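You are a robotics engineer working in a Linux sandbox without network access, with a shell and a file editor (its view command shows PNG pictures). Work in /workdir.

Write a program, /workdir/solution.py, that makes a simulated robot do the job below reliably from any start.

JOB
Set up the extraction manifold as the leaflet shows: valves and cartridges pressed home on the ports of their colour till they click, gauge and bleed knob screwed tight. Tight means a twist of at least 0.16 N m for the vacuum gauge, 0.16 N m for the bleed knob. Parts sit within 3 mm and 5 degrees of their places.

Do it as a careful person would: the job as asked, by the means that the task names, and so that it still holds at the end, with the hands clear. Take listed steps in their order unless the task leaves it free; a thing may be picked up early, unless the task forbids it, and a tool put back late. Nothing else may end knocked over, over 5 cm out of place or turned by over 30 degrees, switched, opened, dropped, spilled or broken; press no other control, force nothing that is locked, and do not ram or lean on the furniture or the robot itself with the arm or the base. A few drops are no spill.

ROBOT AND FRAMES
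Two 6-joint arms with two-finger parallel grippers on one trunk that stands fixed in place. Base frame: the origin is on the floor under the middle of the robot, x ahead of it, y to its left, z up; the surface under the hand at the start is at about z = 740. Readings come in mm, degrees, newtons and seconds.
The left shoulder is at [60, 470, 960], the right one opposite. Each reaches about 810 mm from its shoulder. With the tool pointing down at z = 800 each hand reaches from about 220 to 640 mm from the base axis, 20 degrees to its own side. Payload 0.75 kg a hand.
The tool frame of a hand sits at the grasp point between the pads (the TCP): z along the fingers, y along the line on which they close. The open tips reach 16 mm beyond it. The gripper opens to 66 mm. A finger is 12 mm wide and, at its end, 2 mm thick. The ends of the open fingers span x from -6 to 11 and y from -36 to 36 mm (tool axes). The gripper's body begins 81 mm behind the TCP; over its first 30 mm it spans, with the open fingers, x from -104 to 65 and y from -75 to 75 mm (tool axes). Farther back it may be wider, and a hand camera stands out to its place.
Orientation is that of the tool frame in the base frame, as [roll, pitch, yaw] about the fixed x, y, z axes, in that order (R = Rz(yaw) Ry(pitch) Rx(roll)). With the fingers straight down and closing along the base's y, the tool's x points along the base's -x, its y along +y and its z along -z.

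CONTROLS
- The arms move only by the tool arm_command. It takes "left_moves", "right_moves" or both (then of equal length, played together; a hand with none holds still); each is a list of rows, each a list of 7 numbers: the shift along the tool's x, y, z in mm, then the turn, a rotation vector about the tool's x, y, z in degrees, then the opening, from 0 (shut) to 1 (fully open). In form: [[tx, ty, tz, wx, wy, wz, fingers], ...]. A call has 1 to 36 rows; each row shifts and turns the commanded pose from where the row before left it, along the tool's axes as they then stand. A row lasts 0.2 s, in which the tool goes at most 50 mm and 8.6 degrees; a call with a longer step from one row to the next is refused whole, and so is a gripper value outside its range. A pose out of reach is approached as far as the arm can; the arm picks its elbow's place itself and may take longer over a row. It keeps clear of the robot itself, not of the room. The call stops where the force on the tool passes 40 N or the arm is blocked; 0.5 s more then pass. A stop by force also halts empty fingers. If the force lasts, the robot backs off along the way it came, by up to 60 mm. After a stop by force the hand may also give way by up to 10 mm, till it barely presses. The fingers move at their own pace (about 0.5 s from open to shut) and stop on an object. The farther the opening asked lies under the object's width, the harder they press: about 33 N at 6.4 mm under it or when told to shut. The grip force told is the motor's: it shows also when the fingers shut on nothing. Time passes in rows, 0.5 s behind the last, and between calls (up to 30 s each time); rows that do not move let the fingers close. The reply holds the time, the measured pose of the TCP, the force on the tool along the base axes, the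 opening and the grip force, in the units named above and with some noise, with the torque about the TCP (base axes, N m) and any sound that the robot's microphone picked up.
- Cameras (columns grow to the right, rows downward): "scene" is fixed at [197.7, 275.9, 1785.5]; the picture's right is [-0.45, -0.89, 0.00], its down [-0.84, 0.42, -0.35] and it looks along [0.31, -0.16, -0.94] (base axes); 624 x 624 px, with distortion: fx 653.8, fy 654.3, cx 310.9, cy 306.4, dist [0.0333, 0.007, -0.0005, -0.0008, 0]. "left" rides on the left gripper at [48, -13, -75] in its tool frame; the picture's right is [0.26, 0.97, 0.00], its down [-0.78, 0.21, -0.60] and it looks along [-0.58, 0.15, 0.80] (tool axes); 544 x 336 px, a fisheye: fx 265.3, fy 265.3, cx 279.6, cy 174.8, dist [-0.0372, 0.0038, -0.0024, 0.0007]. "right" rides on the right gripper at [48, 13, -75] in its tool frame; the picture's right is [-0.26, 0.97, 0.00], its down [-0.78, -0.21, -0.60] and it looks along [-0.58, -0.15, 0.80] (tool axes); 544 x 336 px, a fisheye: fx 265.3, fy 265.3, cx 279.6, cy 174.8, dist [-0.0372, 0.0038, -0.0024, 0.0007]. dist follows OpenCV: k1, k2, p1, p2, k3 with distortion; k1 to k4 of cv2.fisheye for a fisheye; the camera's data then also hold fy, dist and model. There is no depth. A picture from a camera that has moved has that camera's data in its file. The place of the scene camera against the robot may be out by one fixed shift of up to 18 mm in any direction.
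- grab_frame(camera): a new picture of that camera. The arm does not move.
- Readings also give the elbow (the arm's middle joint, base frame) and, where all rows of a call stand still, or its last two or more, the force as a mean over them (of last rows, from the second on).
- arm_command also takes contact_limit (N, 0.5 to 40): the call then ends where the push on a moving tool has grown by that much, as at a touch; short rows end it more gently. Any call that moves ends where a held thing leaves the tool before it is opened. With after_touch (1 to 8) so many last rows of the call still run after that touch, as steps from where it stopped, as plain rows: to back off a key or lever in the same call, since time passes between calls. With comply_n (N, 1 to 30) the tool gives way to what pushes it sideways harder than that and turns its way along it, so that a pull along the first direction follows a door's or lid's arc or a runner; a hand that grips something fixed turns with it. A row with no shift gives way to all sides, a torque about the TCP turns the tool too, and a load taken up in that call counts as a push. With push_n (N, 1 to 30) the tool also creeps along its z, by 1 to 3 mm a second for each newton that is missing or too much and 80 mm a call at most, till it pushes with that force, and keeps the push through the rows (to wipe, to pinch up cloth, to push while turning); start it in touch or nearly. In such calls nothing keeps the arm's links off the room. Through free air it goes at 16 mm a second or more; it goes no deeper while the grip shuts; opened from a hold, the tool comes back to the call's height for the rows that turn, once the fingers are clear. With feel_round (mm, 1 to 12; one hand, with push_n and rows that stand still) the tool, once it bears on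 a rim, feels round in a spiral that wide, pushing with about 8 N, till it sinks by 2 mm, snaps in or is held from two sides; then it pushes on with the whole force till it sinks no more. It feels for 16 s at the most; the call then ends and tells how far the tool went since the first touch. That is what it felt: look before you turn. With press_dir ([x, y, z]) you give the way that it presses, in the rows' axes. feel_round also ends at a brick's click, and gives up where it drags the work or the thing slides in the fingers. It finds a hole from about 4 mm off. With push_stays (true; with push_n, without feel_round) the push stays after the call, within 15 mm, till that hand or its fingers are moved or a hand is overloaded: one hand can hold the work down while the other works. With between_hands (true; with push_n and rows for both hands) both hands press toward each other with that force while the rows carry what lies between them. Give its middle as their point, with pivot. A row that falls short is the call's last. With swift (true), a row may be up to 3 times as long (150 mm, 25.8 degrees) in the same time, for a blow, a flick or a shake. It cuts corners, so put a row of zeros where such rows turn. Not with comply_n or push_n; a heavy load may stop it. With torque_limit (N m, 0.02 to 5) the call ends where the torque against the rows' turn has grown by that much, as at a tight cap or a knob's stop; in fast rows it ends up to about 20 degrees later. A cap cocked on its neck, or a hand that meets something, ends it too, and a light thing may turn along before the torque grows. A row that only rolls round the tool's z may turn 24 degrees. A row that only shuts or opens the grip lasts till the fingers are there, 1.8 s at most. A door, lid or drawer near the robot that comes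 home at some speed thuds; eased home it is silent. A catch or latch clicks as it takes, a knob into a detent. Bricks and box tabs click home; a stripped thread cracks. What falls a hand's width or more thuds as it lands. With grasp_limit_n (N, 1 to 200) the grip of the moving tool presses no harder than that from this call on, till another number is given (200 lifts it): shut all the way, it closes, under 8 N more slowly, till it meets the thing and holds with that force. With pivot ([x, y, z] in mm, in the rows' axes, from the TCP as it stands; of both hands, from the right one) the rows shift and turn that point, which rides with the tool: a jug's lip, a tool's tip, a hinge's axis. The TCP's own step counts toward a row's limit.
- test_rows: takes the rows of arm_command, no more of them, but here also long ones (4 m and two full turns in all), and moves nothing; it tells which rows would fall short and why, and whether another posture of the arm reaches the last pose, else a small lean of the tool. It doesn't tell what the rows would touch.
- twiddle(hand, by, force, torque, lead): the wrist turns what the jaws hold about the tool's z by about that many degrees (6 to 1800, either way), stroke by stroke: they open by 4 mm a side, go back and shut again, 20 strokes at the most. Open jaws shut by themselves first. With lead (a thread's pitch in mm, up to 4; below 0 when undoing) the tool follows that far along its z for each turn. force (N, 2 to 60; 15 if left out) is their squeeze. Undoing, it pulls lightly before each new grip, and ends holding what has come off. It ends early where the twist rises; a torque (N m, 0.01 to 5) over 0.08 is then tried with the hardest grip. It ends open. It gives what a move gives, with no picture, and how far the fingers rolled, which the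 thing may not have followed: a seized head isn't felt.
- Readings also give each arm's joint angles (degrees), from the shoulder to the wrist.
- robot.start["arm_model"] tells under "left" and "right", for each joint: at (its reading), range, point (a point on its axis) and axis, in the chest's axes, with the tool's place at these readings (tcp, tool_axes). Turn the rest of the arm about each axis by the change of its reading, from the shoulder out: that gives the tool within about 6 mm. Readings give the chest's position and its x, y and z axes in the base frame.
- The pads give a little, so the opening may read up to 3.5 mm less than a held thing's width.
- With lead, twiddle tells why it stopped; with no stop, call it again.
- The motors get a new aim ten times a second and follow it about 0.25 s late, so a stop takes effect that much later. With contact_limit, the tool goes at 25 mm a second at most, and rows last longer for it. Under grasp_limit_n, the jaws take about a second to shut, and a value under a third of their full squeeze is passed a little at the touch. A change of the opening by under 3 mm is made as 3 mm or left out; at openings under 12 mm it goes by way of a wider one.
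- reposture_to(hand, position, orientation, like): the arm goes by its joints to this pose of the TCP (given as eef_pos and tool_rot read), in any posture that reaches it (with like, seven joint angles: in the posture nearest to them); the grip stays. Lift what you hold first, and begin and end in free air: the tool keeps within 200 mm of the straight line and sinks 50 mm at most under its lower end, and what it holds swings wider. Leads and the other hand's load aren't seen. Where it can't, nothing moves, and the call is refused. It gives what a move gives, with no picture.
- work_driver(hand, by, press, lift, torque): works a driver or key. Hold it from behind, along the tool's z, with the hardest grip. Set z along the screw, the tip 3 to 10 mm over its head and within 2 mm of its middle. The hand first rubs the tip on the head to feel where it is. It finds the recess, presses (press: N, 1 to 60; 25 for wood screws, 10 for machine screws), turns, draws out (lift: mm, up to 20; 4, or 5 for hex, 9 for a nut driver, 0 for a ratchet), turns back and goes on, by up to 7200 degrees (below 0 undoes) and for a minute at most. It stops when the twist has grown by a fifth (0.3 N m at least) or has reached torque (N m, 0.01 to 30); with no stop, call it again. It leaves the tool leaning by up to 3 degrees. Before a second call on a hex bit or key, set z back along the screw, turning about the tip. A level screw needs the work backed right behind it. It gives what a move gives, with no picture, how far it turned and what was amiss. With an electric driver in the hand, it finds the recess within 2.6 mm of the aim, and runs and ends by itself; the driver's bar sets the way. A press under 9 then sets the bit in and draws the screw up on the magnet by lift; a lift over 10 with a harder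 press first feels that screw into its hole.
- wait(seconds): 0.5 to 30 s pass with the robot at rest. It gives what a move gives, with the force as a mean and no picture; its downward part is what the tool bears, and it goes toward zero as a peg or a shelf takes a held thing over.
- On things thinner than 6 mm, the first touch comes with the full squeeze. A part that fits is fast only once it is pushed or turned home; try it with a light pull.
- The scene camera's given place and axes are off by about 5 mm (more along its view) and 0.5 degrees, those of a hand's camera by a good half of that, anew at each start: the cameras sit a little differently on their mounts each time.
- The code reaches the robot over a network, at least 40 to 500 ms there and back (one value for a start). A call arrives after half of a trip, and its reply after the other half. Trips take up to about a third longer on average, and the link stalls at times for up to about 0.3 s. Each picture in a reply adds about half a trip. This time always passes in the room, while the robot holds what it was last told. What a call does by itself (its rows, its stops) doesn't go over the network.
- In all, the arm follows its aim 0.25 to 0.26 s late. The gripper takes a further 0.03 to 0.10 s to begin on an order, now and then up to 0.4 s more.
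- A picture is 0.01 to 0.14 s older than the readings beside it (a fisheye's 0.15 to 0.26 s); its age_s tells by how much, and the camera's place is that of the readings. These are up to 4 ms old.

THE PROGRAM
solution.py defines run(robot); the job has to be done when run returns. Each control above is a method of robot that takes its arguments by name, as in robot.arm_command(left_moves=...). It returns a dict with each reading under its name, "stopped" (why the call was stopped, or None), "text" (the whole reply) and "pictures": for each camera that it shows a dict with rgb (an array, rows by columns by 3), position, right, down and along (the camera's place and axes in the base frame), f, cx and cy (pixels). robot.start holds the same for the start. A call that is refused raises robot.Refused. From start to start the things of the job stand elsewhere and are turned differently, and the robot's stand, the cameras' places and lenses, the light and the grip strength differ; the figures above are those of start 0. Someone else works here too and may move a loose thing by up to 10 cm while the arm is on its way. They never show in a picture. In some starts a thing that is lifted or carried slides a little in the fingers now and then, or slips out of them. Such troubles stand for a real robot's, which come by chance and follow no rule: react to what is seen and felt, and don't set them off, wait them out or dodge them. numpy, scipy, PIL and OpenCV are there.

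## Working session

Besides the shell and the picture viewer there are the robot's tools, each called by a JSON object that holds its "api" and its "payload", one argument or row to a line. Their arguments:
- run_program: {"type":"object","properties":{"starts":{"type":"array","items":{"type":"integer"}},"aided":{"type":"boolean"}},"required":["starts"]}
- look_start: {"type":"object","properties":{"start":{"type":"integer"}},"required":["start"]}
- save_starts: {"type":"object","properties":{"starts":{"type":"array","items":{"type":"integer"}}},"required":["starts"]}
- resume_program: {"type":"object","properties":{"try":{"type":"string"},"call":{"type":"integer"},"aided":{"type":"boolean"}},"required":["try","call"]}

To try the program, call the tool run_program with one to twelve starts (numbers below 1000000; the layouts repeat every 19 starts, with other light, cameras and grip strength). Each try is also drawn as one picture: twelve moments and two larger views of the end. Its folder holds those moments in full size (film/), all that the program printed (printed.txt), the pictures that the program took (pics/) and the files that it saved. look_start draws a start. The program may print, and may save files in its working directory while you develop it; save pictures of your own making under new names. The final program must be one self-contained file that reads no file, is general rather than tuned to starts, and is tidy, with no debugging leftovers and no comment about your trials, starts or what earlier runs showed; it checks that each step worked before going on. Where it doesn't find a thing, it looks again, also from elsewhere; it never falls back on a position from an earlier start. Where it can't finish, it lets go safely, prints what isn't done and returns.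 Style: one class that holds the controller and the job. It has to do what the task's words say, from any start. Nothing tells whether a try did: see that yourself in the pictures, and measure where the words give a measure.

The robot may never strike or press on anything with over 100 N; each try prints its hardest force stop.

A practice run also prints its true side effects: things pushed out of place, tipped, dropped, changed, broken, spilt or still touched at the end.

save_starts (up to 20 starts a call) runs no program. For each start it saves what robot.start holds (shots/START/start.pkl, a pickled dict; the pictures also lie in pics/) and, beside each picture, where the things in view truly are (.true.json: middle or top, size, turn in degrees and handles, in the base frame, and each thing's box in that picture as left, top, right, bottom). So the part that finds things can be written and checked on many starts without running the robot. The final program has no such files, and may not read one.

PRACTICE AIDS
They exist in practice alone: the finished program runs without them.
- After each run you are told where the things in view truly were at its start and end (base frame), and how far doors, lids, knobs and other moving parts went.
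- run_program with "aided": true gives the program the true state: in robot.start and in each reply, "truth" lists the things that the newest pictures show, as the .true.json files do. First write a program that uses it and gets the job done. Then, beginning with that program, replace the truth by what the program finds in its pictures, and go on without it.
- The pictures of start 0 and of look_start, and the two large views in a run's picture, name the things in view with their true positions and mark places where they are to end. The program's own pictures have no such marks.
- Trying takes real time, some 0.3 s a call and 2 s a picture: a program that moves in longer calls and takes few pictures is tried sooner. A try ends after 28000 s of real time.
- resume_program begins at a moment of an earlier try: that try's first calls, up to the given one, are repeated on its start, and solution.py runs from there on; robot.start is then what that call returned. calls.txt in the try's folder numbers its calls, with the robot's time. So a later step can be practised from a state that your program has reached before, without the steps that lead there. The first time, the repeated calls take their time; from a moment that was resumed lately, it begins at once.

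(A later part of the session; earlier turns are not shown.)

View /workdir/v/leaf0.png

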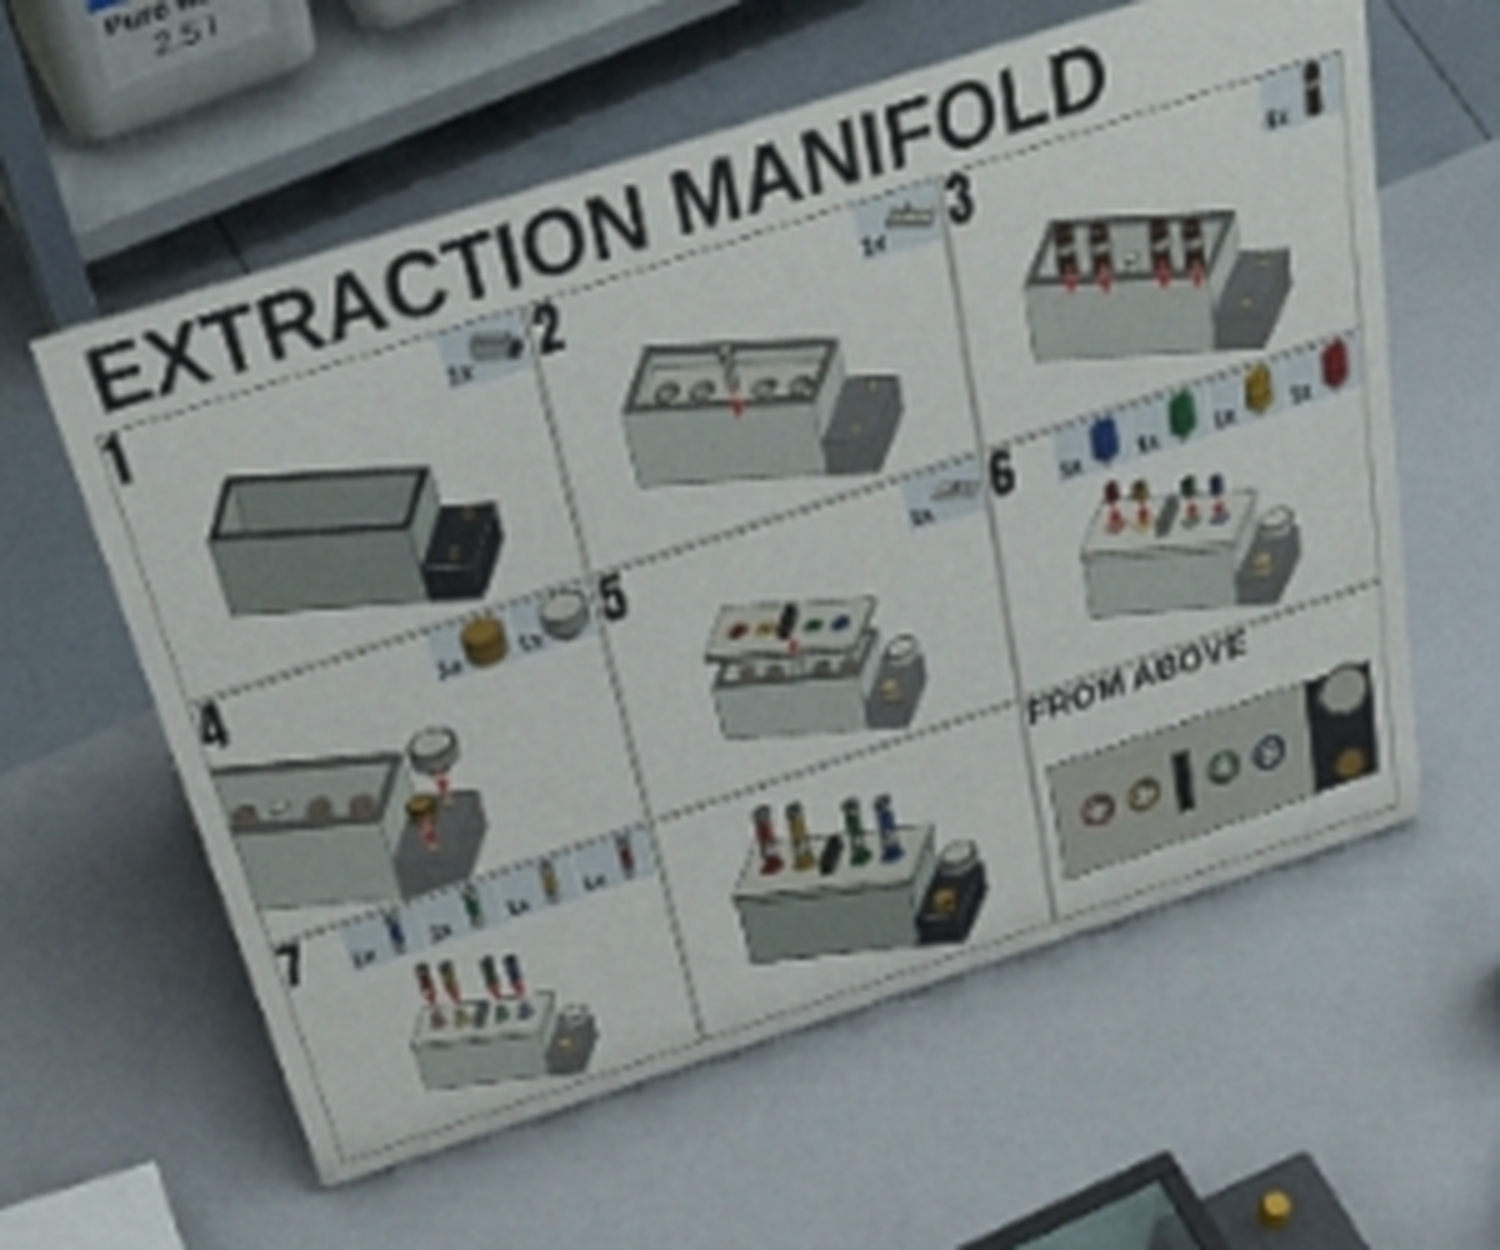

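View /workdir/v/sheet0.png

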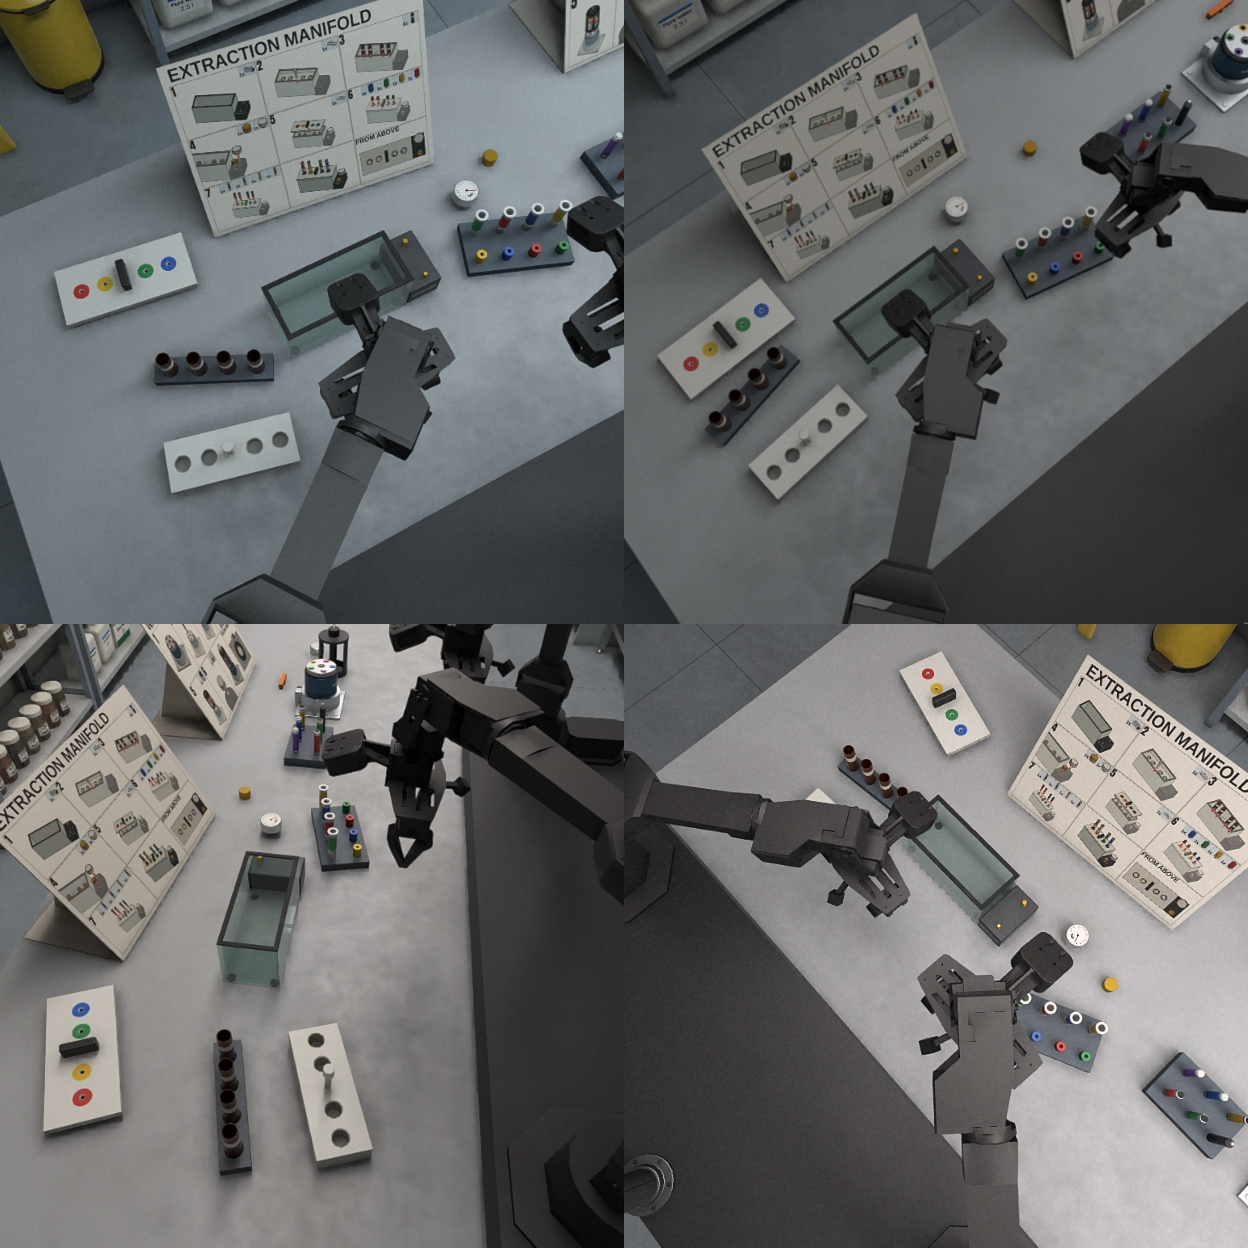

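View /workdir/v/sheet1.png

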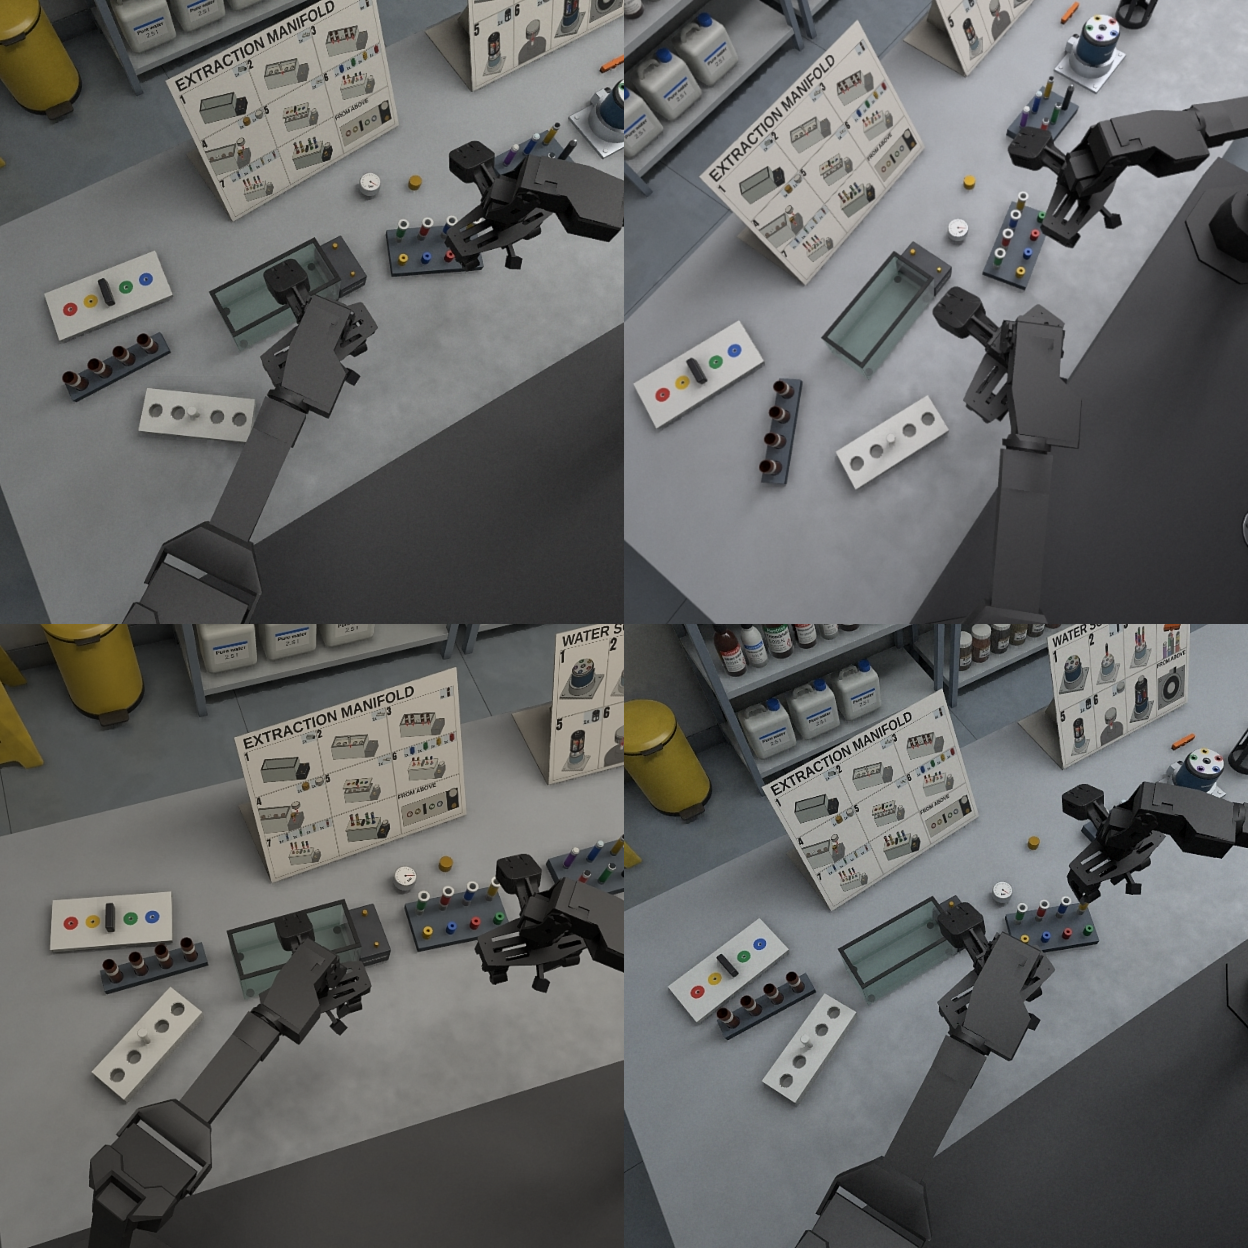

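View /workdir/v/sheet2.png

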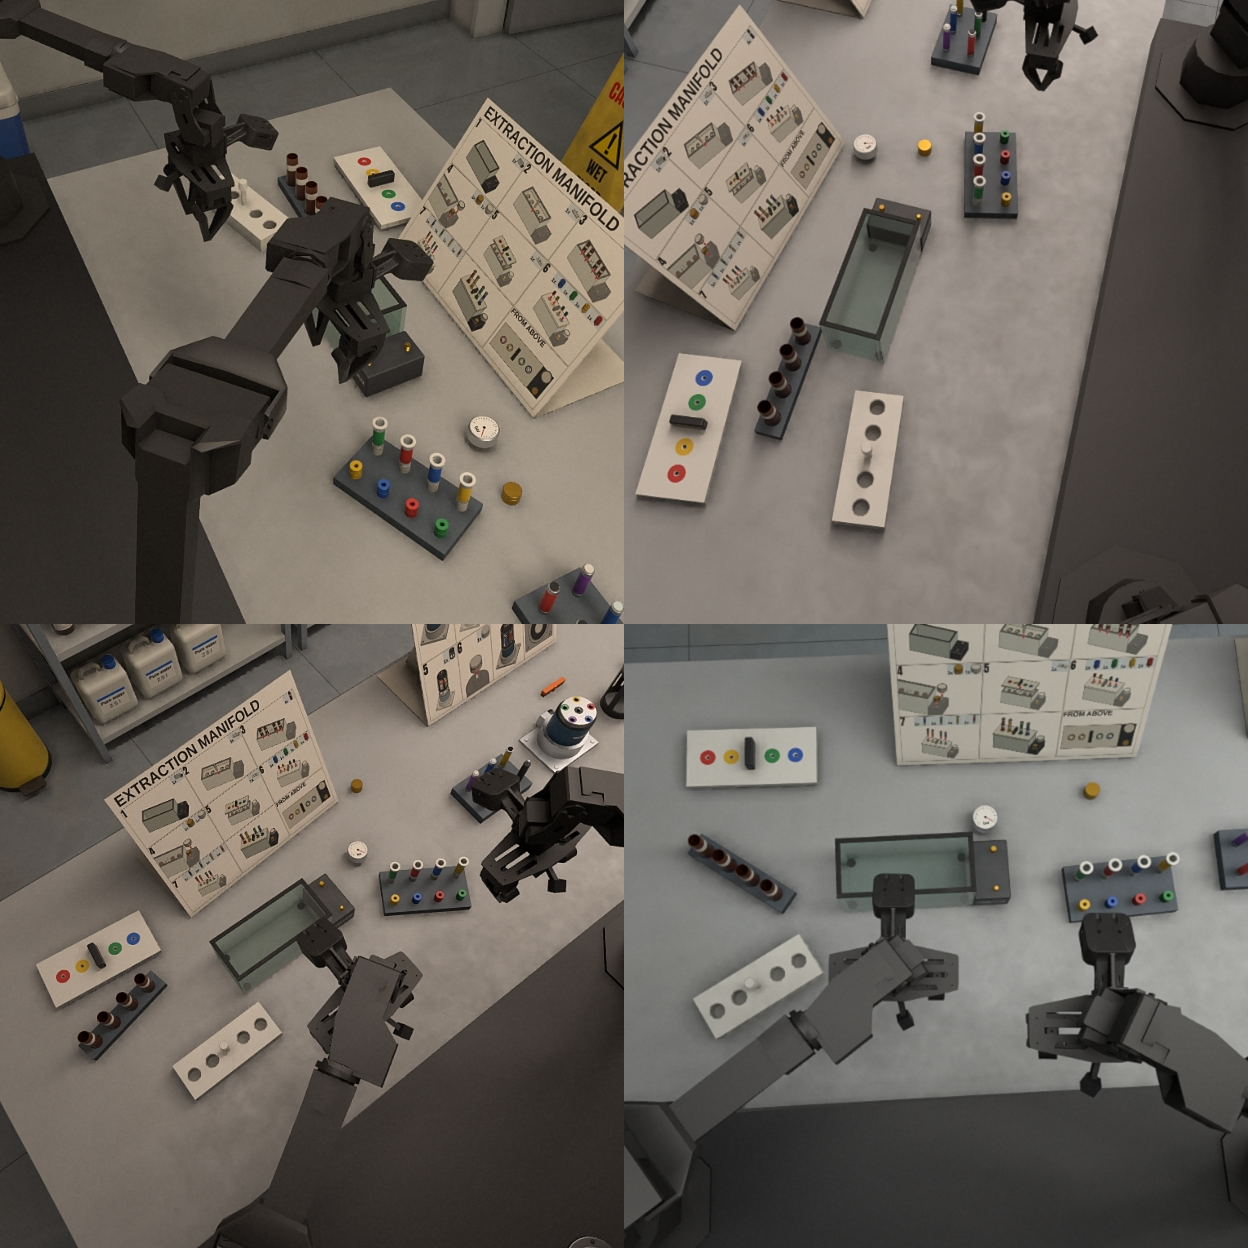

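```bash
cd /workdir; python3 -c "
import pickle,json,numpy as np
for s in range(19):
    d=pickle.load(open(f'shots/{s}/start.pkl','rb'))
    p=d['pictures']['scene']
    print(s,'cam',p['position'],p['along'],p['f'],p['rgb'].shape,'L',d['left_eef_pos'],'R',d['right_eef_pos'],d['chest position'],d['left_tool_rot'], d['pictures']['left']['rgb'].shape, d['pictures']['left']['f'])
    T={}
    for c in ['scene','left','right']:
        for t in json.load(open(f'shots/{s}/pics/000_{c}.true.json'))['things']:
            T[(t['name'],tuple(t['centre']))]=t
    seen=set()
    out=[]
    for (n,c),t in sorted(T.items()):
        if n in seen: continue
        seen.add(n)
        k=[cc for (nn,cc) in T if nn==n]
        m=np.mean(k,0)
        out.append(f'{n.split()[-1]}x{len(k)} {m[0]:.0f},{m[1]:.0f},{m[2]:.0f} y{t[\"yaw\"]:.0f} {t[\"size\"]}')
    print('   ',' | '.join(out))
"
```

```text
0 cam [ 197.7  275.9 1785.5] [ 0.3143 -0.1573 -0.9362] 653.8 (624, 624, 3) L [331.2, 123.4, 982.9] R [264.5, -118.3, 1070.7] [0.0, 0.1, 960.0] [179.4, -0.6, -180.0] (336, 544, 3) 265.3
    vialx4 526,296,782 y-115 [22.0, 22.0, 72.0] | knobx1 661,-311,750 y-106 [26.0, 26.0, 19.0] | cartridgex4 518,-264,786 y-110 [21.0, 21.0, 75.0] | valvex4 471,-248,764 y-110 [17.0, 17.0, 31.0] | lidx1 739,365,760 y-97 [222.0, 102.0, 40.0] | gaugex1 613,-227,757 y-79 [44.0, 44.0, 33.0] | rackx1 391,325,781 y-103 [196.0, 76.0, 82.0]
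1 cam [ 139.8  316.4 2121.5] [ 0.2619 -0.2147 -0.9409] 809.7 (624, 624, 3) L [328.7, 132.2, 1056.3] R [354.0, -222.5, 1031.3] [0.1, 0.0, 959.9] [179.4, -0.4, 179.9] (336, 544, 3) 265.3
    vialx4 594,352,782 y-78 [22.0, 22.0, 72.0] | knobx1 658,-334,750 y-119 [26.0, 26.0, 19.0] | cartridgex4 482,-232,786 y-103 [21.0, 21.0, 75.0] | valvex4 433,-220,764 y-103 [17.0, 17.0, 31.0] | lidx1 705,329,760 y-88 [222.0, 102.0, 40.0] | gaugex1 642,-139,757 y-61 [44.0, 44.0, 33.0] | rackx1 465,325,781 y-85 [196.0, 76.0, 82.0]
2 cam [ 363.8  721.  1552.5] [ 0.091  -0.6403 -0.7627] 581.1 (624, 624, 3) L [325.7, 140.1, 1045.4] R [261.7, -126.3, 1083.3] [-0.0, 0.1, 960.0] [179.5, -0.4, -180.0] (336, 544, 3) 265.3
    vialx4 520,384,782 y-73 [22.0, 22.0, 72.0] | knobx1 655,-328,750 y-54 [26.0, 26.0, 19.0] | cartridgex4 456,-206,786 y-75 [21.0, 21.0, 75.0] | valvex4 408,-219,764 y-75 [17.0, 17.0, 31.0] | lidx1 757,340,760 y-67 [222.0, 102.0, 40.0] | gaugex1 575,-218,757 y-96 [44.0, 44.0, 33.0] | rackx1 387,349,781 y-70 [196.0, 76.0, 82.0]
3 cam [ 259.3 -182.3 1785.1] [ 0.1628  0.1761 -0.9708] 549.0 (624, 624, 3) L [346.1, 74.1, 1022.3] R [308.6, -174.2, 1111.4] [0.0, 0.1, 960.0] [179.3, -0.5, 179.9] (336, 544, 3) 265.3
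    vialx4 536,307,782 y-83 [22.0, 22.0, 72.0] | knobx1 586,-291,750 y-71 [26.0, 26.0, 19.0] | cartridgex4 469,-262,786 y-64 [21.0, 21.0, 75.0] | valvex4 424,-283,764 y-64 [17.0, 17.0, 31.0] | lidx1 766,358,760 y-106 [222.0, 102.0, 40.0] | gaugex1 604,-184,757 y-118 [44.0, 44.0, 33.0] | rackx1 410,281,781 y-86 [196.0, 76.0, 82.0]
4 cam [ 192.8  194.4 1798.5] [ 0.2733 -0.1561 -0.9492] 569.6 (624, 624, 3) L [342.4, 91.8, 1003.8] R [367.2, -200.6, 1019.1] [-0.0, 0.0, 960.1] [179.4, -0.4, 179.9] (336, 544, 3) 265.3
    vialx4 572,387,782 y-90 [22.0, 22.0, 72.0] | knobx1 626,-304,750 y-65 [26.0, 26.0, 19.0] | cartridgex4 503,-265,786 y-115 [21.0, 21.0, 75.0] | valvex4 458,-244,764 y-115 [17.0, 17.0, 31.0] | lidx1 708,345,760 y-95 [222.0, 102.0, 40.0] | gaugex1 664,-216,757 y-114 [44.0, 44.0, 33.0] | rackx1 415,297,781 y-126 [196.0, 76.0, 82.0]
5 cam [ 253.7  280.2 1784.5] [ 0.2017 -0.2707 -0.9413] 532.2 (624, 624, 3) L [270.6, 104.1, 1067.0] R [317.8, -155.5, 1067.3] [0.0, 0.1, 960.1] [179.4, -0.2, 179.8] (336, 544, 3) 265.3
    vialx4 557,346,782 y-58 [22.0, 22.0, 72.0] | knobx1 583,-301,750 y-120 [26.0, 26.0, 19.0] | cartridgex4 436,-231,786 y-76 [21.0, 21.0, 75.0] | valvex4 387,-243,764 y-76 [17.0, 17.0, 31.0] | lidx1 756,358,760 y-109 [222.0, 102.0, 40.0] | gaugex1 531,-184,757 y-109 [44.0, 44.0, 33.0] | rackx1 376,242,781 y-112 [196.0, 76.0, 82.0]
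6 cam [   8.   214.2 2081.6] [ 0.3969 -0.121  -0.9098] 773.7 (624, 624, 3) L [343.4, 86.2, 982.8] R [300.2, -187.8, 1081.8] [-0.1, -0.1, 960.1] [179.3, -0.4, 179.9] (336, 544, 3) 265.3
    vialx4 592,320,782 y-89 [22.0, 22.0, 72.0] | knobx1 642,-269,750 y-66 [26.0, 26.0, 19.0] | cartridgex4 551,-250,786 y-94 [21.0, 21.0, 75.0] | valvex4 501,-246,764 y-94 [17.0, 17.0, 31.0] | lidx1 706,375,760 y-102 [222.0, 102.0, 40.0] | gaugex1 629,-179,757 y-66 [44.0, 44.0, 33.0] | rackx1 453,358,781 y-55 [196.0, 76.0, 82.0]
7 cam [ 138.8  245.2 1780.6] [ 0.356  -0.23   -0.9057] 531.3 (624, 624, 3) L [282.4, 65.2, 1066.7] R [361.3, -210.6, 1046.8] [0.0, -0.1, 960.1] [179.4, -0.4, 179.9] (336, 544, 3) 265.3
    vialx4 594,346,782 y-91 [22.0, 22.0, 72.0] | knobx1 619,-340,750 y-119 [26.0, 26.0, 19.0] | cartridgex4 444,-246,786 y-113 [21.0, 21.0, 75.0] | valvex4 398,-227,764 y-113 [17.0, 17.0, 31.0] | lidx1 706,376,760 y-79 [222.0, 102.0, 40.0] | gaugex1 546,-196,757 y-120 [44.0, 44.0, 33.0] | rackx1 470,310,781 y-63 [196.0, 76.0, 82.0]
8 cam [  59.5 -766.4 1754.7] [ 0.3125  0.629  -0.7119] 842.1 (624, 624, 3) L [330.7, 125.7, 982.5] R [379.0, -176.1, 983.8] [-0.0, -0.1, 960.1] [179.4, -0.6, 179.9] (336, 544, 3) 265.3
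    vialx4 600,342,782 y-94 [22.0, 22.0, 72.0] | knobx1 582,-331,750 y-69 [26.0, 26.0, 19.0] | cartridgex4 476,-259,786 y-66 [21.0, 21.0, 75.0] | valvex4 432,-280,764 y-66 [17.0, 17.0, 31.0] | lidx1 755,334,760 y-94 [222.0, 102.0, 40.0] | gaugex1 598,-237,757 y-98 [44.0, 44.0, 33.0] | rackx1 491,376,781 y-76 [196.0, 76.0, 82.0]
9 cam [ 299.   538.6 1815.5] [ 0.1181 -0.41   -0.9044] 693.5 (624, 624, 3) L [347.0, 692.2, 1008.8] R [350.1, -228.6, 1031.8] [0.0, 0.1, 959.8] [-178.7, -1.7, -179.9] (336, 544, 3) 265.3
    vialx4 623,245,782 y-89 [22.0, 22.0, 72.0] | knobx1 542,-252,750 y-110 [26.0, 26.0, 19.0] | cartridgex4 434,-223,786 y-76 [21.0, 21.0, 75.0] | valvex4 385,-235,764 y-76 [17.0, 17.0, 31.0] | lidx1 738,356,760 y-81 [222.0, 102.0, 40.0] | gaugex1 645,-214,757 y-123 [44.0, 44.0, 33.0] | rackx1 459,331,781 y-81 [196.0, 76.0, 82.0]
10 cam [ 206.6  230.9 1821.7] [ 0.2774 -0.2086 -0.9378] 550.4 (624, 624, 3) L [278.1, 83.2, 1065.7] R [294.0, -197.6, 1098.1] [-0.0, 0.0, 960.0] [179.5, -0.2, 179.9] (336, 544, 3) 265.3
    vialx4 594,386,782 y-77 [22.0, 22.0, 72.0] | knobx1 729,-299,750 y-113 [26.0, 26.0, 19.0] | cartridgex4 462,-264,786 y-122 [21.0, 21.0, 75.0] | valvex4 420,-238,764 y-122 [17.0, 17.0, 31.0] | lidx1 721,366,760 y-96 [222.0, 102.0, 40.0] | gaugex1 592,-191,757 y-115 [44.0, 44.0, 33.0] | rackx1 414,263,781 y-89 [196.0, 76.0, 82.0]
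11 cam [ 257.9   44.4 1840.8] [ 0.1649 -0.0079 -0.9863] 659.4 (624, 624, 3) L [343.0, 87.9, 982.8] R [260.5, -127.0, 1084.0] [-0.1, 0.0, 960.0] [179.4, -0.3, 179.9] (336, 544, 3) 265.3
    vialx4 560,348,782 y-125 [22.0, 22.0, 72.0] | knobx1 676,-256,750 y-124 [26.0, 26.0, 19.0] | cartridgex4 524,-285,786 y-87 [21.0, 21.0, 75.0] | valvex4 474,-288,764 y-87 [17.0, 17.0, 31.0] | lidx1 765,328,760 y-91 [222.0, 102.0, 40.0] | gaugex1 631,-67,757 y-84 [44.0, 44.0, 33.0] | rackx1 367,318,781 y-61 [196.0, 76.0, 82.0]
12 cam [ 264.4 -447.2 1616.6] [ 0.2221  0.5119 -0.8298] 541.8 (624, 624, 3) L [330.4, 127.9, 1006.3] R [323.0, -144.4, 1013.6] [0.1, -0.0, 960.0] [179.4, -0.4, 180.0] (336, 544, 3) 265.3
    vialx4 514,347,782 y-80 [22.0, 22.0, 72.0] | knobx1 685,-216,750 y-121 [26.0, 26.0, 19.0] | cartridgex4 411,-209,786 y-93 [21.0, 21.0, 75.0] | valvex4 361,-207,764 y-93 [17.0, 17.0, 31.0] | lidx1 704,368,760 y-79 [222.0, 102.0, 40.0] | gaugex1 584,-165,757 y-100 [44.0, 44.0, 33.0] | rackx1 391,277,781 y-92 [196.0, 76.0, 82.0]
13 cam [ 251.1  150.4 1786.6] [ 0.1842 -0.0704 -0.9804] 583.0 (624, 624, 3) L [267.8, 111.3, 1070.9] R [371.8, -190.5, 983.8] [-0.1, 0.2, 959.9] [179.5, -0.2, -179.9] (336, 544, 3) 265.3
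    vialx4 524,352,782 y-106 [22.0, 22.0, 72.0] | knobx1 617,-292,750 y-107 [26.0, 26.0, 19.0] | cartridgex4 516,-221,786 y-69 [21.0, 21.0, 75.0] | valvex4 470,-239,764 y-69 [17.0, 17.0, 31.0] | lidx1 718,353,760 y-104 [222.0, 102.0, 40.0] | gaugex1 649,-231,757 y-69 [44.0, 44.0, 33.0] | rackx1 420,325,781 y-91 [196.0, 76.0, 82.0]
14 cam [ 251.3  245.  1767.1] [ 0.2472 -0.2132 -0.9452] 543.0 (624, 624, 3) L [339.5, 100.5, 983.3] R [373.9, -187.3, 1013.0] [0.0, -0.1, 960.1] [179.4, -0.4, 179.9] (336, 544, 3) 265.3
    vialx4 566,338,782 y-80 [22.0, 22.0, 72.0] | knobx1 677,-277,750 y-113 [26.0, 26.0, 19.0] | cartridgex4 478,-266,786 y-128 [21.0, 21.0, 75.0] | valvex4 438,-236,764 y-128 [17.0, 17.0, 31.0] | lidx1 755,362,760 y-115 [222.0, 102.0, 40.0] | gaugex1 673,-213,757 y-101 [44.0, 44.0, 33.0] | rackx1 458,348,781 y-96 [196.0, 76.0, 82.0]
15 cam [ 205.9  308.3 1747.7] [ 0.2732 -0.2774 -0.9211] 547.6 (624, 624, 3) L [336.0, 110.7, 1009.6] R [321.3, -148.6, 1026.5] [0.1, -0.1, 960.0] [179.4, -0.4, 179.9] (336, 544, 3) 265.3
    vialx4 606,342,782 y-92 [22.0, 22.0, 72.0] | knobx1 506,-266,750 y-74 [26.0, 26.0, 19.0] | cartridgex4 409,-166,786 y-109 [21.0, 21.0, 75.0] | valvex4 362,-150,764 y-109 [17.0, 17.0, 31.0] | lidx1 742,355,760 y-69 [222.0, 102.0, 40.0] | gaugex1 581,-171,757 y-121 [44.0, 44.0, 33.0] | rackx1 408,285,781 y-93 [196.0, 76.0, 82.0]
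16 cam [ 295.8  247.5 1826.5] [ 0.1538 -0.1981 -0.968 ] 572.3 (624, 624, 3) L [324.6, 142.0, 1058.9] R [297.0, -193.4, 1104.8] [0.1, -0.1, 960.0] [179.6, -0.4, 180.0] (336, 544, 3) 265.3
    vialx4 564,394,782 y-98 [22.0, 22.0, 72.0] | knobx1 678,-296,750 y-93 [26.0, 26.0, 19.0] | cartridgex4 438,-240,786 y-121 [21.0, 21.0, 75.0] | valvex4 395,-215,764 y-121 [17.0, 17.0, 31.0] | lidx1 724,373,760 y-90 [222.0, 102.0, 40.0] | gaugex1 592,-219,757 y-123 [44.0, 44.0, 33.0] | rackx1 405,221,781 y-105 [196.0, 76.0, 82.0]
17 cam [ 234.8  291.1 1816. ] [ 0.1761 -0.2166 -0.9603] 559.1 (624, 624, 3) L [322.8, 146.1, 1019.8] R [310.1, -171.5, 1070.4] [-0.1, -0.0, 959.9] [179.5, -0.5, 179.9] (336, 544, 3) 265.3
    vialx4 594,310,782 y-97 [22.0, 22.0, 72.0] | knobx1 719,-284,750 y-118 [26.0, 26.0, 19.0] | cartridgex4 424,-226,786 y-103 [21.0, 21.0, 75.0] | valvex4 375,-215,764 y-103 [17.0, 17.0, 31.0] | lidx1 743,361,760 y-78 [222.0, 102.0, 40.0] | gaugex1 574,-220,757 y-67 [44.0, 44.0, 33.0] | rackx1 454,356,781 y-113 [196.0, 76.0, 82.0]
18 cam [ 231.3  217.5 1809.6] [ 0.2151 -0.1773 -0.9604] 523.9 (624, 624, 3) L [330.2, 128.6, 1011.2] R [318.2, -154.9, 1035.9] [0.0, -0.1, 959.9] [179.3, -0.4, 179.9] (336, 544, 3) 265.3
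    vialx4 522,354,782 y-124 [22.0, 22.0, 72.0] | knobx1 627,-283,750 y-93 [26.0, 26.0, 19.0] | cartridgex4 464,-236,786 y-78 [21.0, 21.0, 75.0] | valvex4 416,-246,764 y-78 [17.0, 17.0, 31.0] | lidx1 786,338,760 y-90 [222.0, 102.0, 40.0] | gaugex1 554,-267,757 y-75 [44.0, 44.0, 33.0] | rackx1 371,279,781 y-102 [196.0, 76.0, 82.0]
```

```bash
cd /workdir; cat > solution.py <<'EOF'
import numpy as np, pickle, time
from scipy.spatial.transform import Rotation as Rot

def rpy(a): return Rot.from_euler('xyz',a,degrees=True).as_matrix()
DOWN=np.diag([-1.,1,-1])
def Rz(d): return Rot.from_euler('z',d,degrees=True).as_matrix()
def Ry(d): return Rot.from_euler('y',d,degrees=True).as_matrix()
def run(robot):
    log=[]
    st=[robot.start]
    cmd={h:[np.array(robot.start[h+'_eef_pos']),rpy(robot.start[h+'_tool_rot'])] for h in('left','right')}
    def move(h,p,R,g=1.0,tag=''):
        p0,R0=cmd[h]
        p=np.array(p,float)
        rv=Rot.from_matrix(R0.T@R).as_rotvec(degrees=True)
        n=int(max(1,np.ceil(np.linalg.norm(p-p0)/35),np.ceil(np.linalg.norm(rv)/7)))
        rows=[];Rc=R0
        for i in range(n):
            rows.append([*(Rc.T@(p-p0)/n),*(rv/n),g])
            Rc=Rc@Rot.from_rotvec(rv/n,degrees=True).as_matrix()
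        t=time.time()
        r=robot.arm_command(**{h+'_moves':[[float(x) for x in q] for q in rows]})
        cmd[h]=[p,R]
        e=np.array(r[h+'_eef_pos'])-p
        er=Rot.from_matrix(rpy(r[h+'_tool_rot'])@R.T).as_rotvec(degrees=True)
        print(tag,h,'t',r['time'],'err',e.round(1),er.round(1),'F',r[h+'_contact_force'],r[h+'_wrist_torque'],r['stopped'],list(r['pictures']),round(time.time()-t,2))
        log.append((tag,h,p,R,r))
        return r
    def shot(c,tag=''):
        t=time.time()
        r=robot.grab_frame(camera=c)
        print('shot',c,tag,r.get('time'),round(time.time()-t,2))
        log.append((tag,c,None,None,r))
        return r
    print(robot.start.get('truth'))
    r=move('left',[300,330,1000],DOWN)
    print(r['text']); print(r.keys())
    r=move('right',[300,-400,1000],DOWN)
    r=shot('scene'); print(r['text']); print(r.keys())
    for tag,p,R in [('rack',[370,325,900],DOWN),('rack',[385,325,850],Rz(-13)@DOWN),('vial',[490,296,900],DOWN),('vial',[517,275,850],Rz(-25)@DOWN),
                    ('lid',[650,365,900],DOWN),('lid',[720,365,820],DOWN),('lid',[739,365,800],DOWN),('up',[600,300,950],DOWN),('tank',[480,50,950],DOWN),('tank',[530,50,880],DOWN),('back',[350,330,1000],DOWN)]:
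        move('left',p,R,tag=tag)
    for tag,p,R in [('tray',[450,-255,900],DOWN),('tray',[463,-269,850],Rz(-20)@DOWN),('gauge',[600,-227,870],DOWN),('gauge',[613,-227,800],DOWN),('knob',[661,-311,800],DOWN),('up',[600,-227,900],DOWN),
                    ('blk',[500,-80,900],DOWN),('blk',[530,-80,860],Rz(60)@DOWN),('back',[350,-330,1000],DOWN)]:
        move('right',p,R,tag=tag)
    for g in (0.7,0.4,0.2,0.0):
        move('right',[350,-330,1000],DOWN,g,tag='g')
        r=shot('right','g'); print(r['right_finger_gap'])
    pickle.dump(log,open('log.pkl','wb'))
EOF
```

```text
(no output)
```

{"api": "run_program", "payload": {
  "starts": [0],
  "aided": true
}}

```text
start 0: the program crashed; ended at 40 s after 25 calls; force stops 0; side effects: none; picture: runs/002_start0/film.png
truly, at the start (base frame, mm): vial rack middle [391.0, 325.0, 781.0], turned -103.0 degrees; amber vial middle [555.0, 358.0, 782.0], turned -115.0 degrees; amber vial middle [536.0, 317.0, 782.0], turned -115.0 degrees; amber vial middle [517.0, 275.0, 782.0], turned -115.0 degrees; amber vial middle [497.0, 233.0, 782.0], turned -115.0 degrees; manifold lid middle [739.0, 365.0, 760.0], turned -97.0 degrees; flow valve middle [463.0, -269.0, 764.0], turned -110.0 degrees; flow valve middle [495.0, -183.0, 764.0], turned -110.0 degrees; flow valve middle [447.0, -312.0, 764.0], turned -110.0 degrees; flow valve middle [479.0, -226.0, 764.0], turned -110.0 degrees; extraction cartridge middle [526.0, -243.0, 786.0], turned -110.0 degrees; extraction cartridge middle [494.0, -329.0, 787.0], turned -110.0 degrees; extraction cartridge middle [542.0, -200.0, 786.0], turned -110.0 degrees; extraction cartridge middle [510.0, -286.0, 787.0], turned -110.0 degrees; vacuum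 gauge middle [613.0, -227.0, 757.0], turned -79.0 degrees; bleed knob middle [661.0, -311.0, 750.0], turned -106.0 degrees
truly, at the end (base frame, mm): vial rack middle [391.0, 325.0, 781.0], turned -103.0 degrees; amber vial middle [555.0, 358.0, 782.0], turned -115.0 degrees; amber vial middle [536.0, 317.0, 782.0], turned -115.0 degrees; amber vial middle [517.0, 275.0, 782.0], turned -115.0 degrees; amber vial middle [497.0, 233.0, 782.0], turned -115.0 degrees; manifold lid middle [739.0, 365.0, 760.0], turned -97.0 degrees; flow valve middle [463.0, -269.0, 764.0], turned -110.0 degrees; flow valve middle [495.0, -183.0, 764.0], turned -110.0 degrees; flow valve middle [447.0, -312.0, 764.0], turned -110.0 degrees; flow valve middle [479.0, -226.0, 764.0], turned -110.0 degrees; extraction cartridge middle [526.0, -243.0, 786.0], turned -110.0 degrees; extraction cartridge middle [494.0, -329.0, 787.0], turned -110.0 degrees; extraction cartridge middle [542.0, -200.0, 786.0], turned -110.0 degrees; extraction cartridge middle [510.0, -286.0, 787.0], turned -110.0 degrees; vacuum gauge middle [613.0, -227.0, 757.0], turned -79.0 degrees; bleed knob middle [661.0, -311.0, 750.0], turned -106.0 degrees
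0.6] F [-9.8, 4.0, -1.7] [-0.01, -0.14, -0.02] None [] 0.68
vial left t 10.9 err [-2.3  2.9  0.9] [-0.5  0.3  0.3] F [-11.1, 4.6, 0.2] [0.16, 0.2, 0.01] None [] 0.65
lid left t 12.8 err [-11.6 -10.6  -6.4] [-0.6  0.3 -2.7] F [-8.1, 1.9, -0.2] [0.02, -0.22, -0.01] None [] 1.06
lid left t 13.7 err [-81.1 -10.1  71.5] [-0.7  0.3 -2.6] F [-5.1, 1.4, 1.7] [0.14, 0.23, -0.03] None [] 0.45
lid left t 14.7 err [-99.3 -10.2  88.2] [-0.7  0.3 -2.6] F [-6.2, 1.7, 1.8] [0.03, 0.07, -0.03] None [] 0.41
up left t 17.0 err [-96.   -3.8  74.7] [-0.5  1.  -2.4] F [14.8, -5.0, 3.8] [-0.14, -0.16, -0.03] None [] 0.96
tank left t 19.3 err [-110.9    5.9   89.6] [-0.3 -0.2 -2.5] F [-10.8, 15.1, -8.0] [-0.19, -0.07, -0.06] None [] 1.26
tank left t 20.7 err [-113.6    4.6   91. ] [ 0.  -0.  -2.3] F [-11.4, 14.0, -4.4] [0.17, 0.18, 0.0] None [] 0.57
back left t 23.6 err [-100.4    8.    86.8] [-0.5 -0.4 -2.3] F [5.1, -4.1, 4.2] [-0.1, -0.24, 0.06] None [] 1.17
tray right t 25.8 err [-6.2 -1.6  0.6] [ 0.5  0.5 -0.1] F [-7.1, -5.0, 0.3] [-0.04, 0.2, 0.0] None [] 1.17
tray right t 27.1 err [0.5 4.8 5.6] [ 0.9 -0.2  0.7] F [1.5, 1.5, 3.1] [-0.13, 0.18, 0.02] None [] 0.61
gauge right t 29.1 err [-2.2  3.3 -0.7] [0.4 1.1 0.1] F [-11.5, -5.5, -1.1] [0.17, -0.19, -0.01] None [] 0.81
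gauge right t 30.5 err [-4.1  5.3  0.9] [0.6 0.4 0.2] F [3.0, 2.3, 2.1] [-0.07, 0.25, -0.02] None [] 1.02
knob right t 31.5 err [-47.6  79.3  -0.4] [0.6 0.4 0.1] F [-8.9, -3.2, 1.6] [0.04, -0.02, -0.02] None [] 0.49
up right t 33.2 err [-44.3  74.9 -11.7] [ 0.1  1.  -0.1] F [-4.4, -2.7, -1.6] [0.13, -0.17, -0.02] None [] 0.92
blk right t 34.6 err [ 15.3 -18.  -14.8] [-0.5  1.3 -0.1] F [2.6, 1.2, -1.7] [0.1, -0.03, 0.02] None [] 0.72
blk right t 35.9 err [ -9.4 -17.1  32.9] [  0.7   0.1 -43.5] F [0.5, 1.0, 1.9] [-0.16, 0.22, -0.02] None [] 0.98
back right t 38.8 err [-130.   171.8   26.5] [ -0.1  -0.1 -43.1] F [4.7, 7.2, 1.9] [0.26, -0.16, 0.02] None [] 1.32
g right t 40.0 err [-131.3  170.9   27.1] [ -0.2  -0.  -43.3] F [4.6, 7.3, 1.1] [0.22, -0.15, 0.02] None [] 0.58
shot right g None 1.31
Traceback (most recent call last):
  File "solution.py", line 48, in run
    r=shot('right','g'); print(r['right_finger_gap'])
                               ~^^^^^^^^^^^^^^^^^^^^
KeyError: 'right_finger_gap'
```

```bash
cd /workdir; ls -R runs/002_start0; cat runs/002_start0/printed.txt | cut -c1-600; cat runs/002_start0/calls.txt | cut -c1-200
```

```text
runs/002_start0:
calls.txt
film
film.png
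pics
printed.txt
solution.py

runs/002_start0/film:
00_0s.png
01_5s.png
02_5s.png
03_11s.png
04_17s.png
05_24s.png
06_24s.png
07_29s.png
08_35s.png
09_40s.png
10_40s.png
11_40s.png

runs/002_start0/pics:
000_left.json
000_left.png
000_right.json
000_right.png
000_scene.json
000_scene.png
003_scene.json
003_scene.png
031_right.json
031_right.png
[{'name': 'vial rack', 'centre': [391.0, 325.0, 781.0], 'size': [196.0, 76.0, 82.0], 'yaw': -103.0, 'tilt': 0, 'foot_top_z': [740.0, 822.0]}, {'name': 'amber vial', 'centre': [555.0, 358.0, 782.0], 'size': [22.0, 22.0, 72.0], 'yaw': -115.0, 'tilt': 0, 'foot_top_z': [746.0, 818.0]}, {'name': 'amber vial', 'centre': [536.0, 317.0, 782.0], 'size': [22.0, 22.0, 72.0], 'yaw': -115.0, 'tilt': 0, 'foot_top_z': [746.0, 818.0]}, {'name': 'amber vial', 'centre': [517.0, 275.0, 782.0], 'size': [22.0, 22.0, 72.0], 'yaw': -115.0, 'tilt': 0, 'foot_top_z': [746.0, 818.0]}, {'name': 'amber vial', 'centre': [4
 left t 1.9 err [ 4.6 -1.9  0.4] [-0.3  0.1  0. ] F [6.4, -4.4, 1.4] [-0.1, -0.23, 0.01] None [] 0.8
time: 1.9
left_eef_pos: [304.6, 328.1, 1000.4]
left_tool_rot: [-179.7, -0.1, -180.0]
left_contact_force: [6.4, -4.4, 1.4]
left_wrist_torque: [-0.1, -0.23, 0.01]
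left_finger_gap: 65.9
left_grasp_force: 0.1
left_joint angles: [29.9, -13.2, 0.0, 115.8, 0.3, 77.3, 29.8]
left_elbow: [51.0, 475.1, 1266.0]
right_eef_pos: [264.4, -118.4, 1071.1]
right_tool_rot: [-179.4, -0.4, -180.0]
right_contact_force: [-2.8, -4.5, -5.1]
right_wrist_torque: [0.21, -0.14, 0.02]
right_finger_gap: 65.9
right_grasp_force: 0.1
right_joint angles: [59.8, 9.9, 0.0, 75.2, 0.0, 95.7, 59.7]
right_elbow: [114.9, -374.9, 1245.0]
left joints allow a turn about the tool's z of: [200.0, -140.0]
chest position: [0.0, 0.1, 960.0]
chest axes: [[1.0, 0.0, 0.0], [0.0, 1.0, 0.0], [0.0, 0.0, 1.0]]
dict_keys(['stopped', 'text', 'time', 'left_eef_pos', 'left_tool_rot', 'left_contact_force', 'left_wrist_torque', 'left_finger_gap', 'left_grasp_force', 'left_joint angles', 'left_elbow', 'right_eef_pos', 'right_tool_rot', 'right_contact_force', 'right_wrist_torque', 'right_finger_gap', 'right_grasp_force', 'right_joint angles', 'right_elbow', "left joints allow a turn about the tool's z of", 'chest position', 'chest axes', 'truth', 'pictures'])
 right t 4.5 err [0.4 0.2 0.1] [ 0.3  0.8 -0. ] F [6.6, 2.5, 3.3] [-0.14, 0.24, 0.02] None [] 1.07
shot scene  None 0.85
taken
dict_keys(['stopped', 'text', 'taken', 'truth', 'pictures'])
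rack left t 6.5 err [-2.7 -0.4  2.9] [-0.4  0.2  0. ] F [-6.5, 3.8, -0.7] [0.13, 0.14, -0.01] None [] 0.73
rack left t 7.8 err [ 2.  -3.   5.8] [-0.7 -0.4  0.1] F [-1.3, 0.3, 3.3] [0.12, 0.21, -0.03] None [] 0.6
vial left t 9.4 err [-1.   0.1  0.3] [-0.6 -0.1 -0.6] F [-9.8, 4.0, -1.7] [-0.01, -0.14, -0.02] None [] 0.68
vial left t 10.9 err [-2.3  2.9  0.9] [-0.5  0.3  0.3] F [-11.1, 4.6, 0.2] [0.16, 0.2, 0.01] None [] 0.65
lid left t 12.8 err [-11.6 -10.6  -6.4] [-0.6  0.3 -2.7] F [-8.1, 1.9, -0.2] [0.02, -0.22, -0.01] None [] 1.06
lid left t 13.7 err [-81.1 -10.1  71.5] [-0.7  0.3 -2.6] F [-5.1, 1.4, 1.7] [0.14, 0.23, -0.03] None [] 0.45
lid left t 14.7 err [-99.3 -10.2  88.2] [-0.7  0.3 -2.6] F [-6.2, 1.7, 1.8] [0.03, 0.07, -0.03] None [] 0.41
up left t 17.0 err [-96.   -3.8  74.7] [-0.5  1.  -2.4] F [14.8, -5.0, 3.8] [-0.14, -0.16, -0.03] None [] 0.96
tank left t 19.3 err [-110.9    5.9   89.6] [-0.3 -0.2 -2.5] F [-10.8, 15.1, -8.0] [-0.19, -0.07, -0.06] None [] 1.26
tank left t 20.7 err [-113.6    4.6   91. ] [ 0.  -0.  -2.3] F [-11.4, 14.0, -4.4] [0.17, 0.18, 0.0] None [] 0.57
back left t 23.6 err [-100.4    8.    86.8] [-0.5 -0.4 -2.3] F [5.1, -4.1, 4.2] [-0.1, -0.24, 0.06] None [] 1.17
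tray right t 25.8 err [-6.2 -1.6  0.6] [ 0.5  0.5 -0.1] F [-7.1, -5.0, 0.3] [-0.04, 0.2, 0.0] None [] 1.17
tray right t 27.1 err [0.5 4.8 5.6] [ 0.9 -0.2  0.7] F [1.5, 1.5, 3.1] [-0.13, 0.18, 0.02] None [] 0.61
gauge right t 29.1 err [-2.2  3.3 -0.7] [0.4 1.1 0.1] F [-11.5, -5.5, -1.1] [0.17, -0.19, -0.01] None [] 0.81
gauge right t 30.5 err [-4.1  5.3  0.9] [0.6 0.4 0.2] F [3.0, 2.3, 2.1] [-0.07, 0.25, -0.02] None [] 1.02
knob right t 31.5 err [-47.6  79.3  -0.4] [0.6 0.4 0.1] F [-8.9, -3.2, 1.6] [0.04, -0.02, -0.02] None [] 0.49
up right t 33.2 err [-44.3  74.9 -11.7] [ 0.1  1.  -0.1] F [-4.4, -2.7, -1.6] [0.13, -0.17, -0.02] None [] 0.92
blk right t 34.6 err [ 15.3 -18.  -14.8] [-0.5  1.3 -0.1] F [2.6, 1.2, -1.7] [0.1, -0.03, 0.02] None [] 0.72
blk right t 35.9 err [ -9.4 -17.1  32.9] [  0.7   0.1 -43.5] F [0.5, 1.0, 1.9] [-0.16, 0.22, -0.02] None [] 0.98
back right t 38.8 err [-130.   171.8   26.5] [ -0.1  -0.1 -43.1] F [4.7, 7.2, 1.9] [0.26, -0.16, 0.02] None [] 1.32
g right t 40.0 err [-131.3  170.9   27.1] [ -0.2  -0.  -43.3] F [4.6, 7.3, 1.1] [0.22, -0.15, 0.02] None [] 0.58
shot right g None 1.31
Traceback (most recent call last):
  File "solution.py", line 48, in run
    r=shot('right','g'); print(r['right_finger_gap'])
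                               ~^^^^^^^^^^^^^^^^^^^^
KeyError: 'right_finger_gap'
1 1.9 s arm_command
2 4.5 s arm_command
3 4.8 s grab_frame
4 6.5 s arm_command
5 7.8 s arm_command
6 9.4 s arm_command
7 10.9 s arm_command
8 12.8 s arm_command
9 13.7 s arm_command
10 14.7 s arm_command
11 17.0 s arm_command
12 19.3 s arm_command
13 20.7 s arm_command
14 23.6 s arm_command
15 25.8 s arm_command
16 27.1 s arm_command
17 29.1 s arm_command
18 30.5 s arm_command
19 31.5 s arm_command
20 33.2 s arm_command
21 34.6 s arm_command
22 35.9 s arm_command
23 38.8 s arm_command
24 40.0 s arm_command
25 40.2 s grab_frame
```

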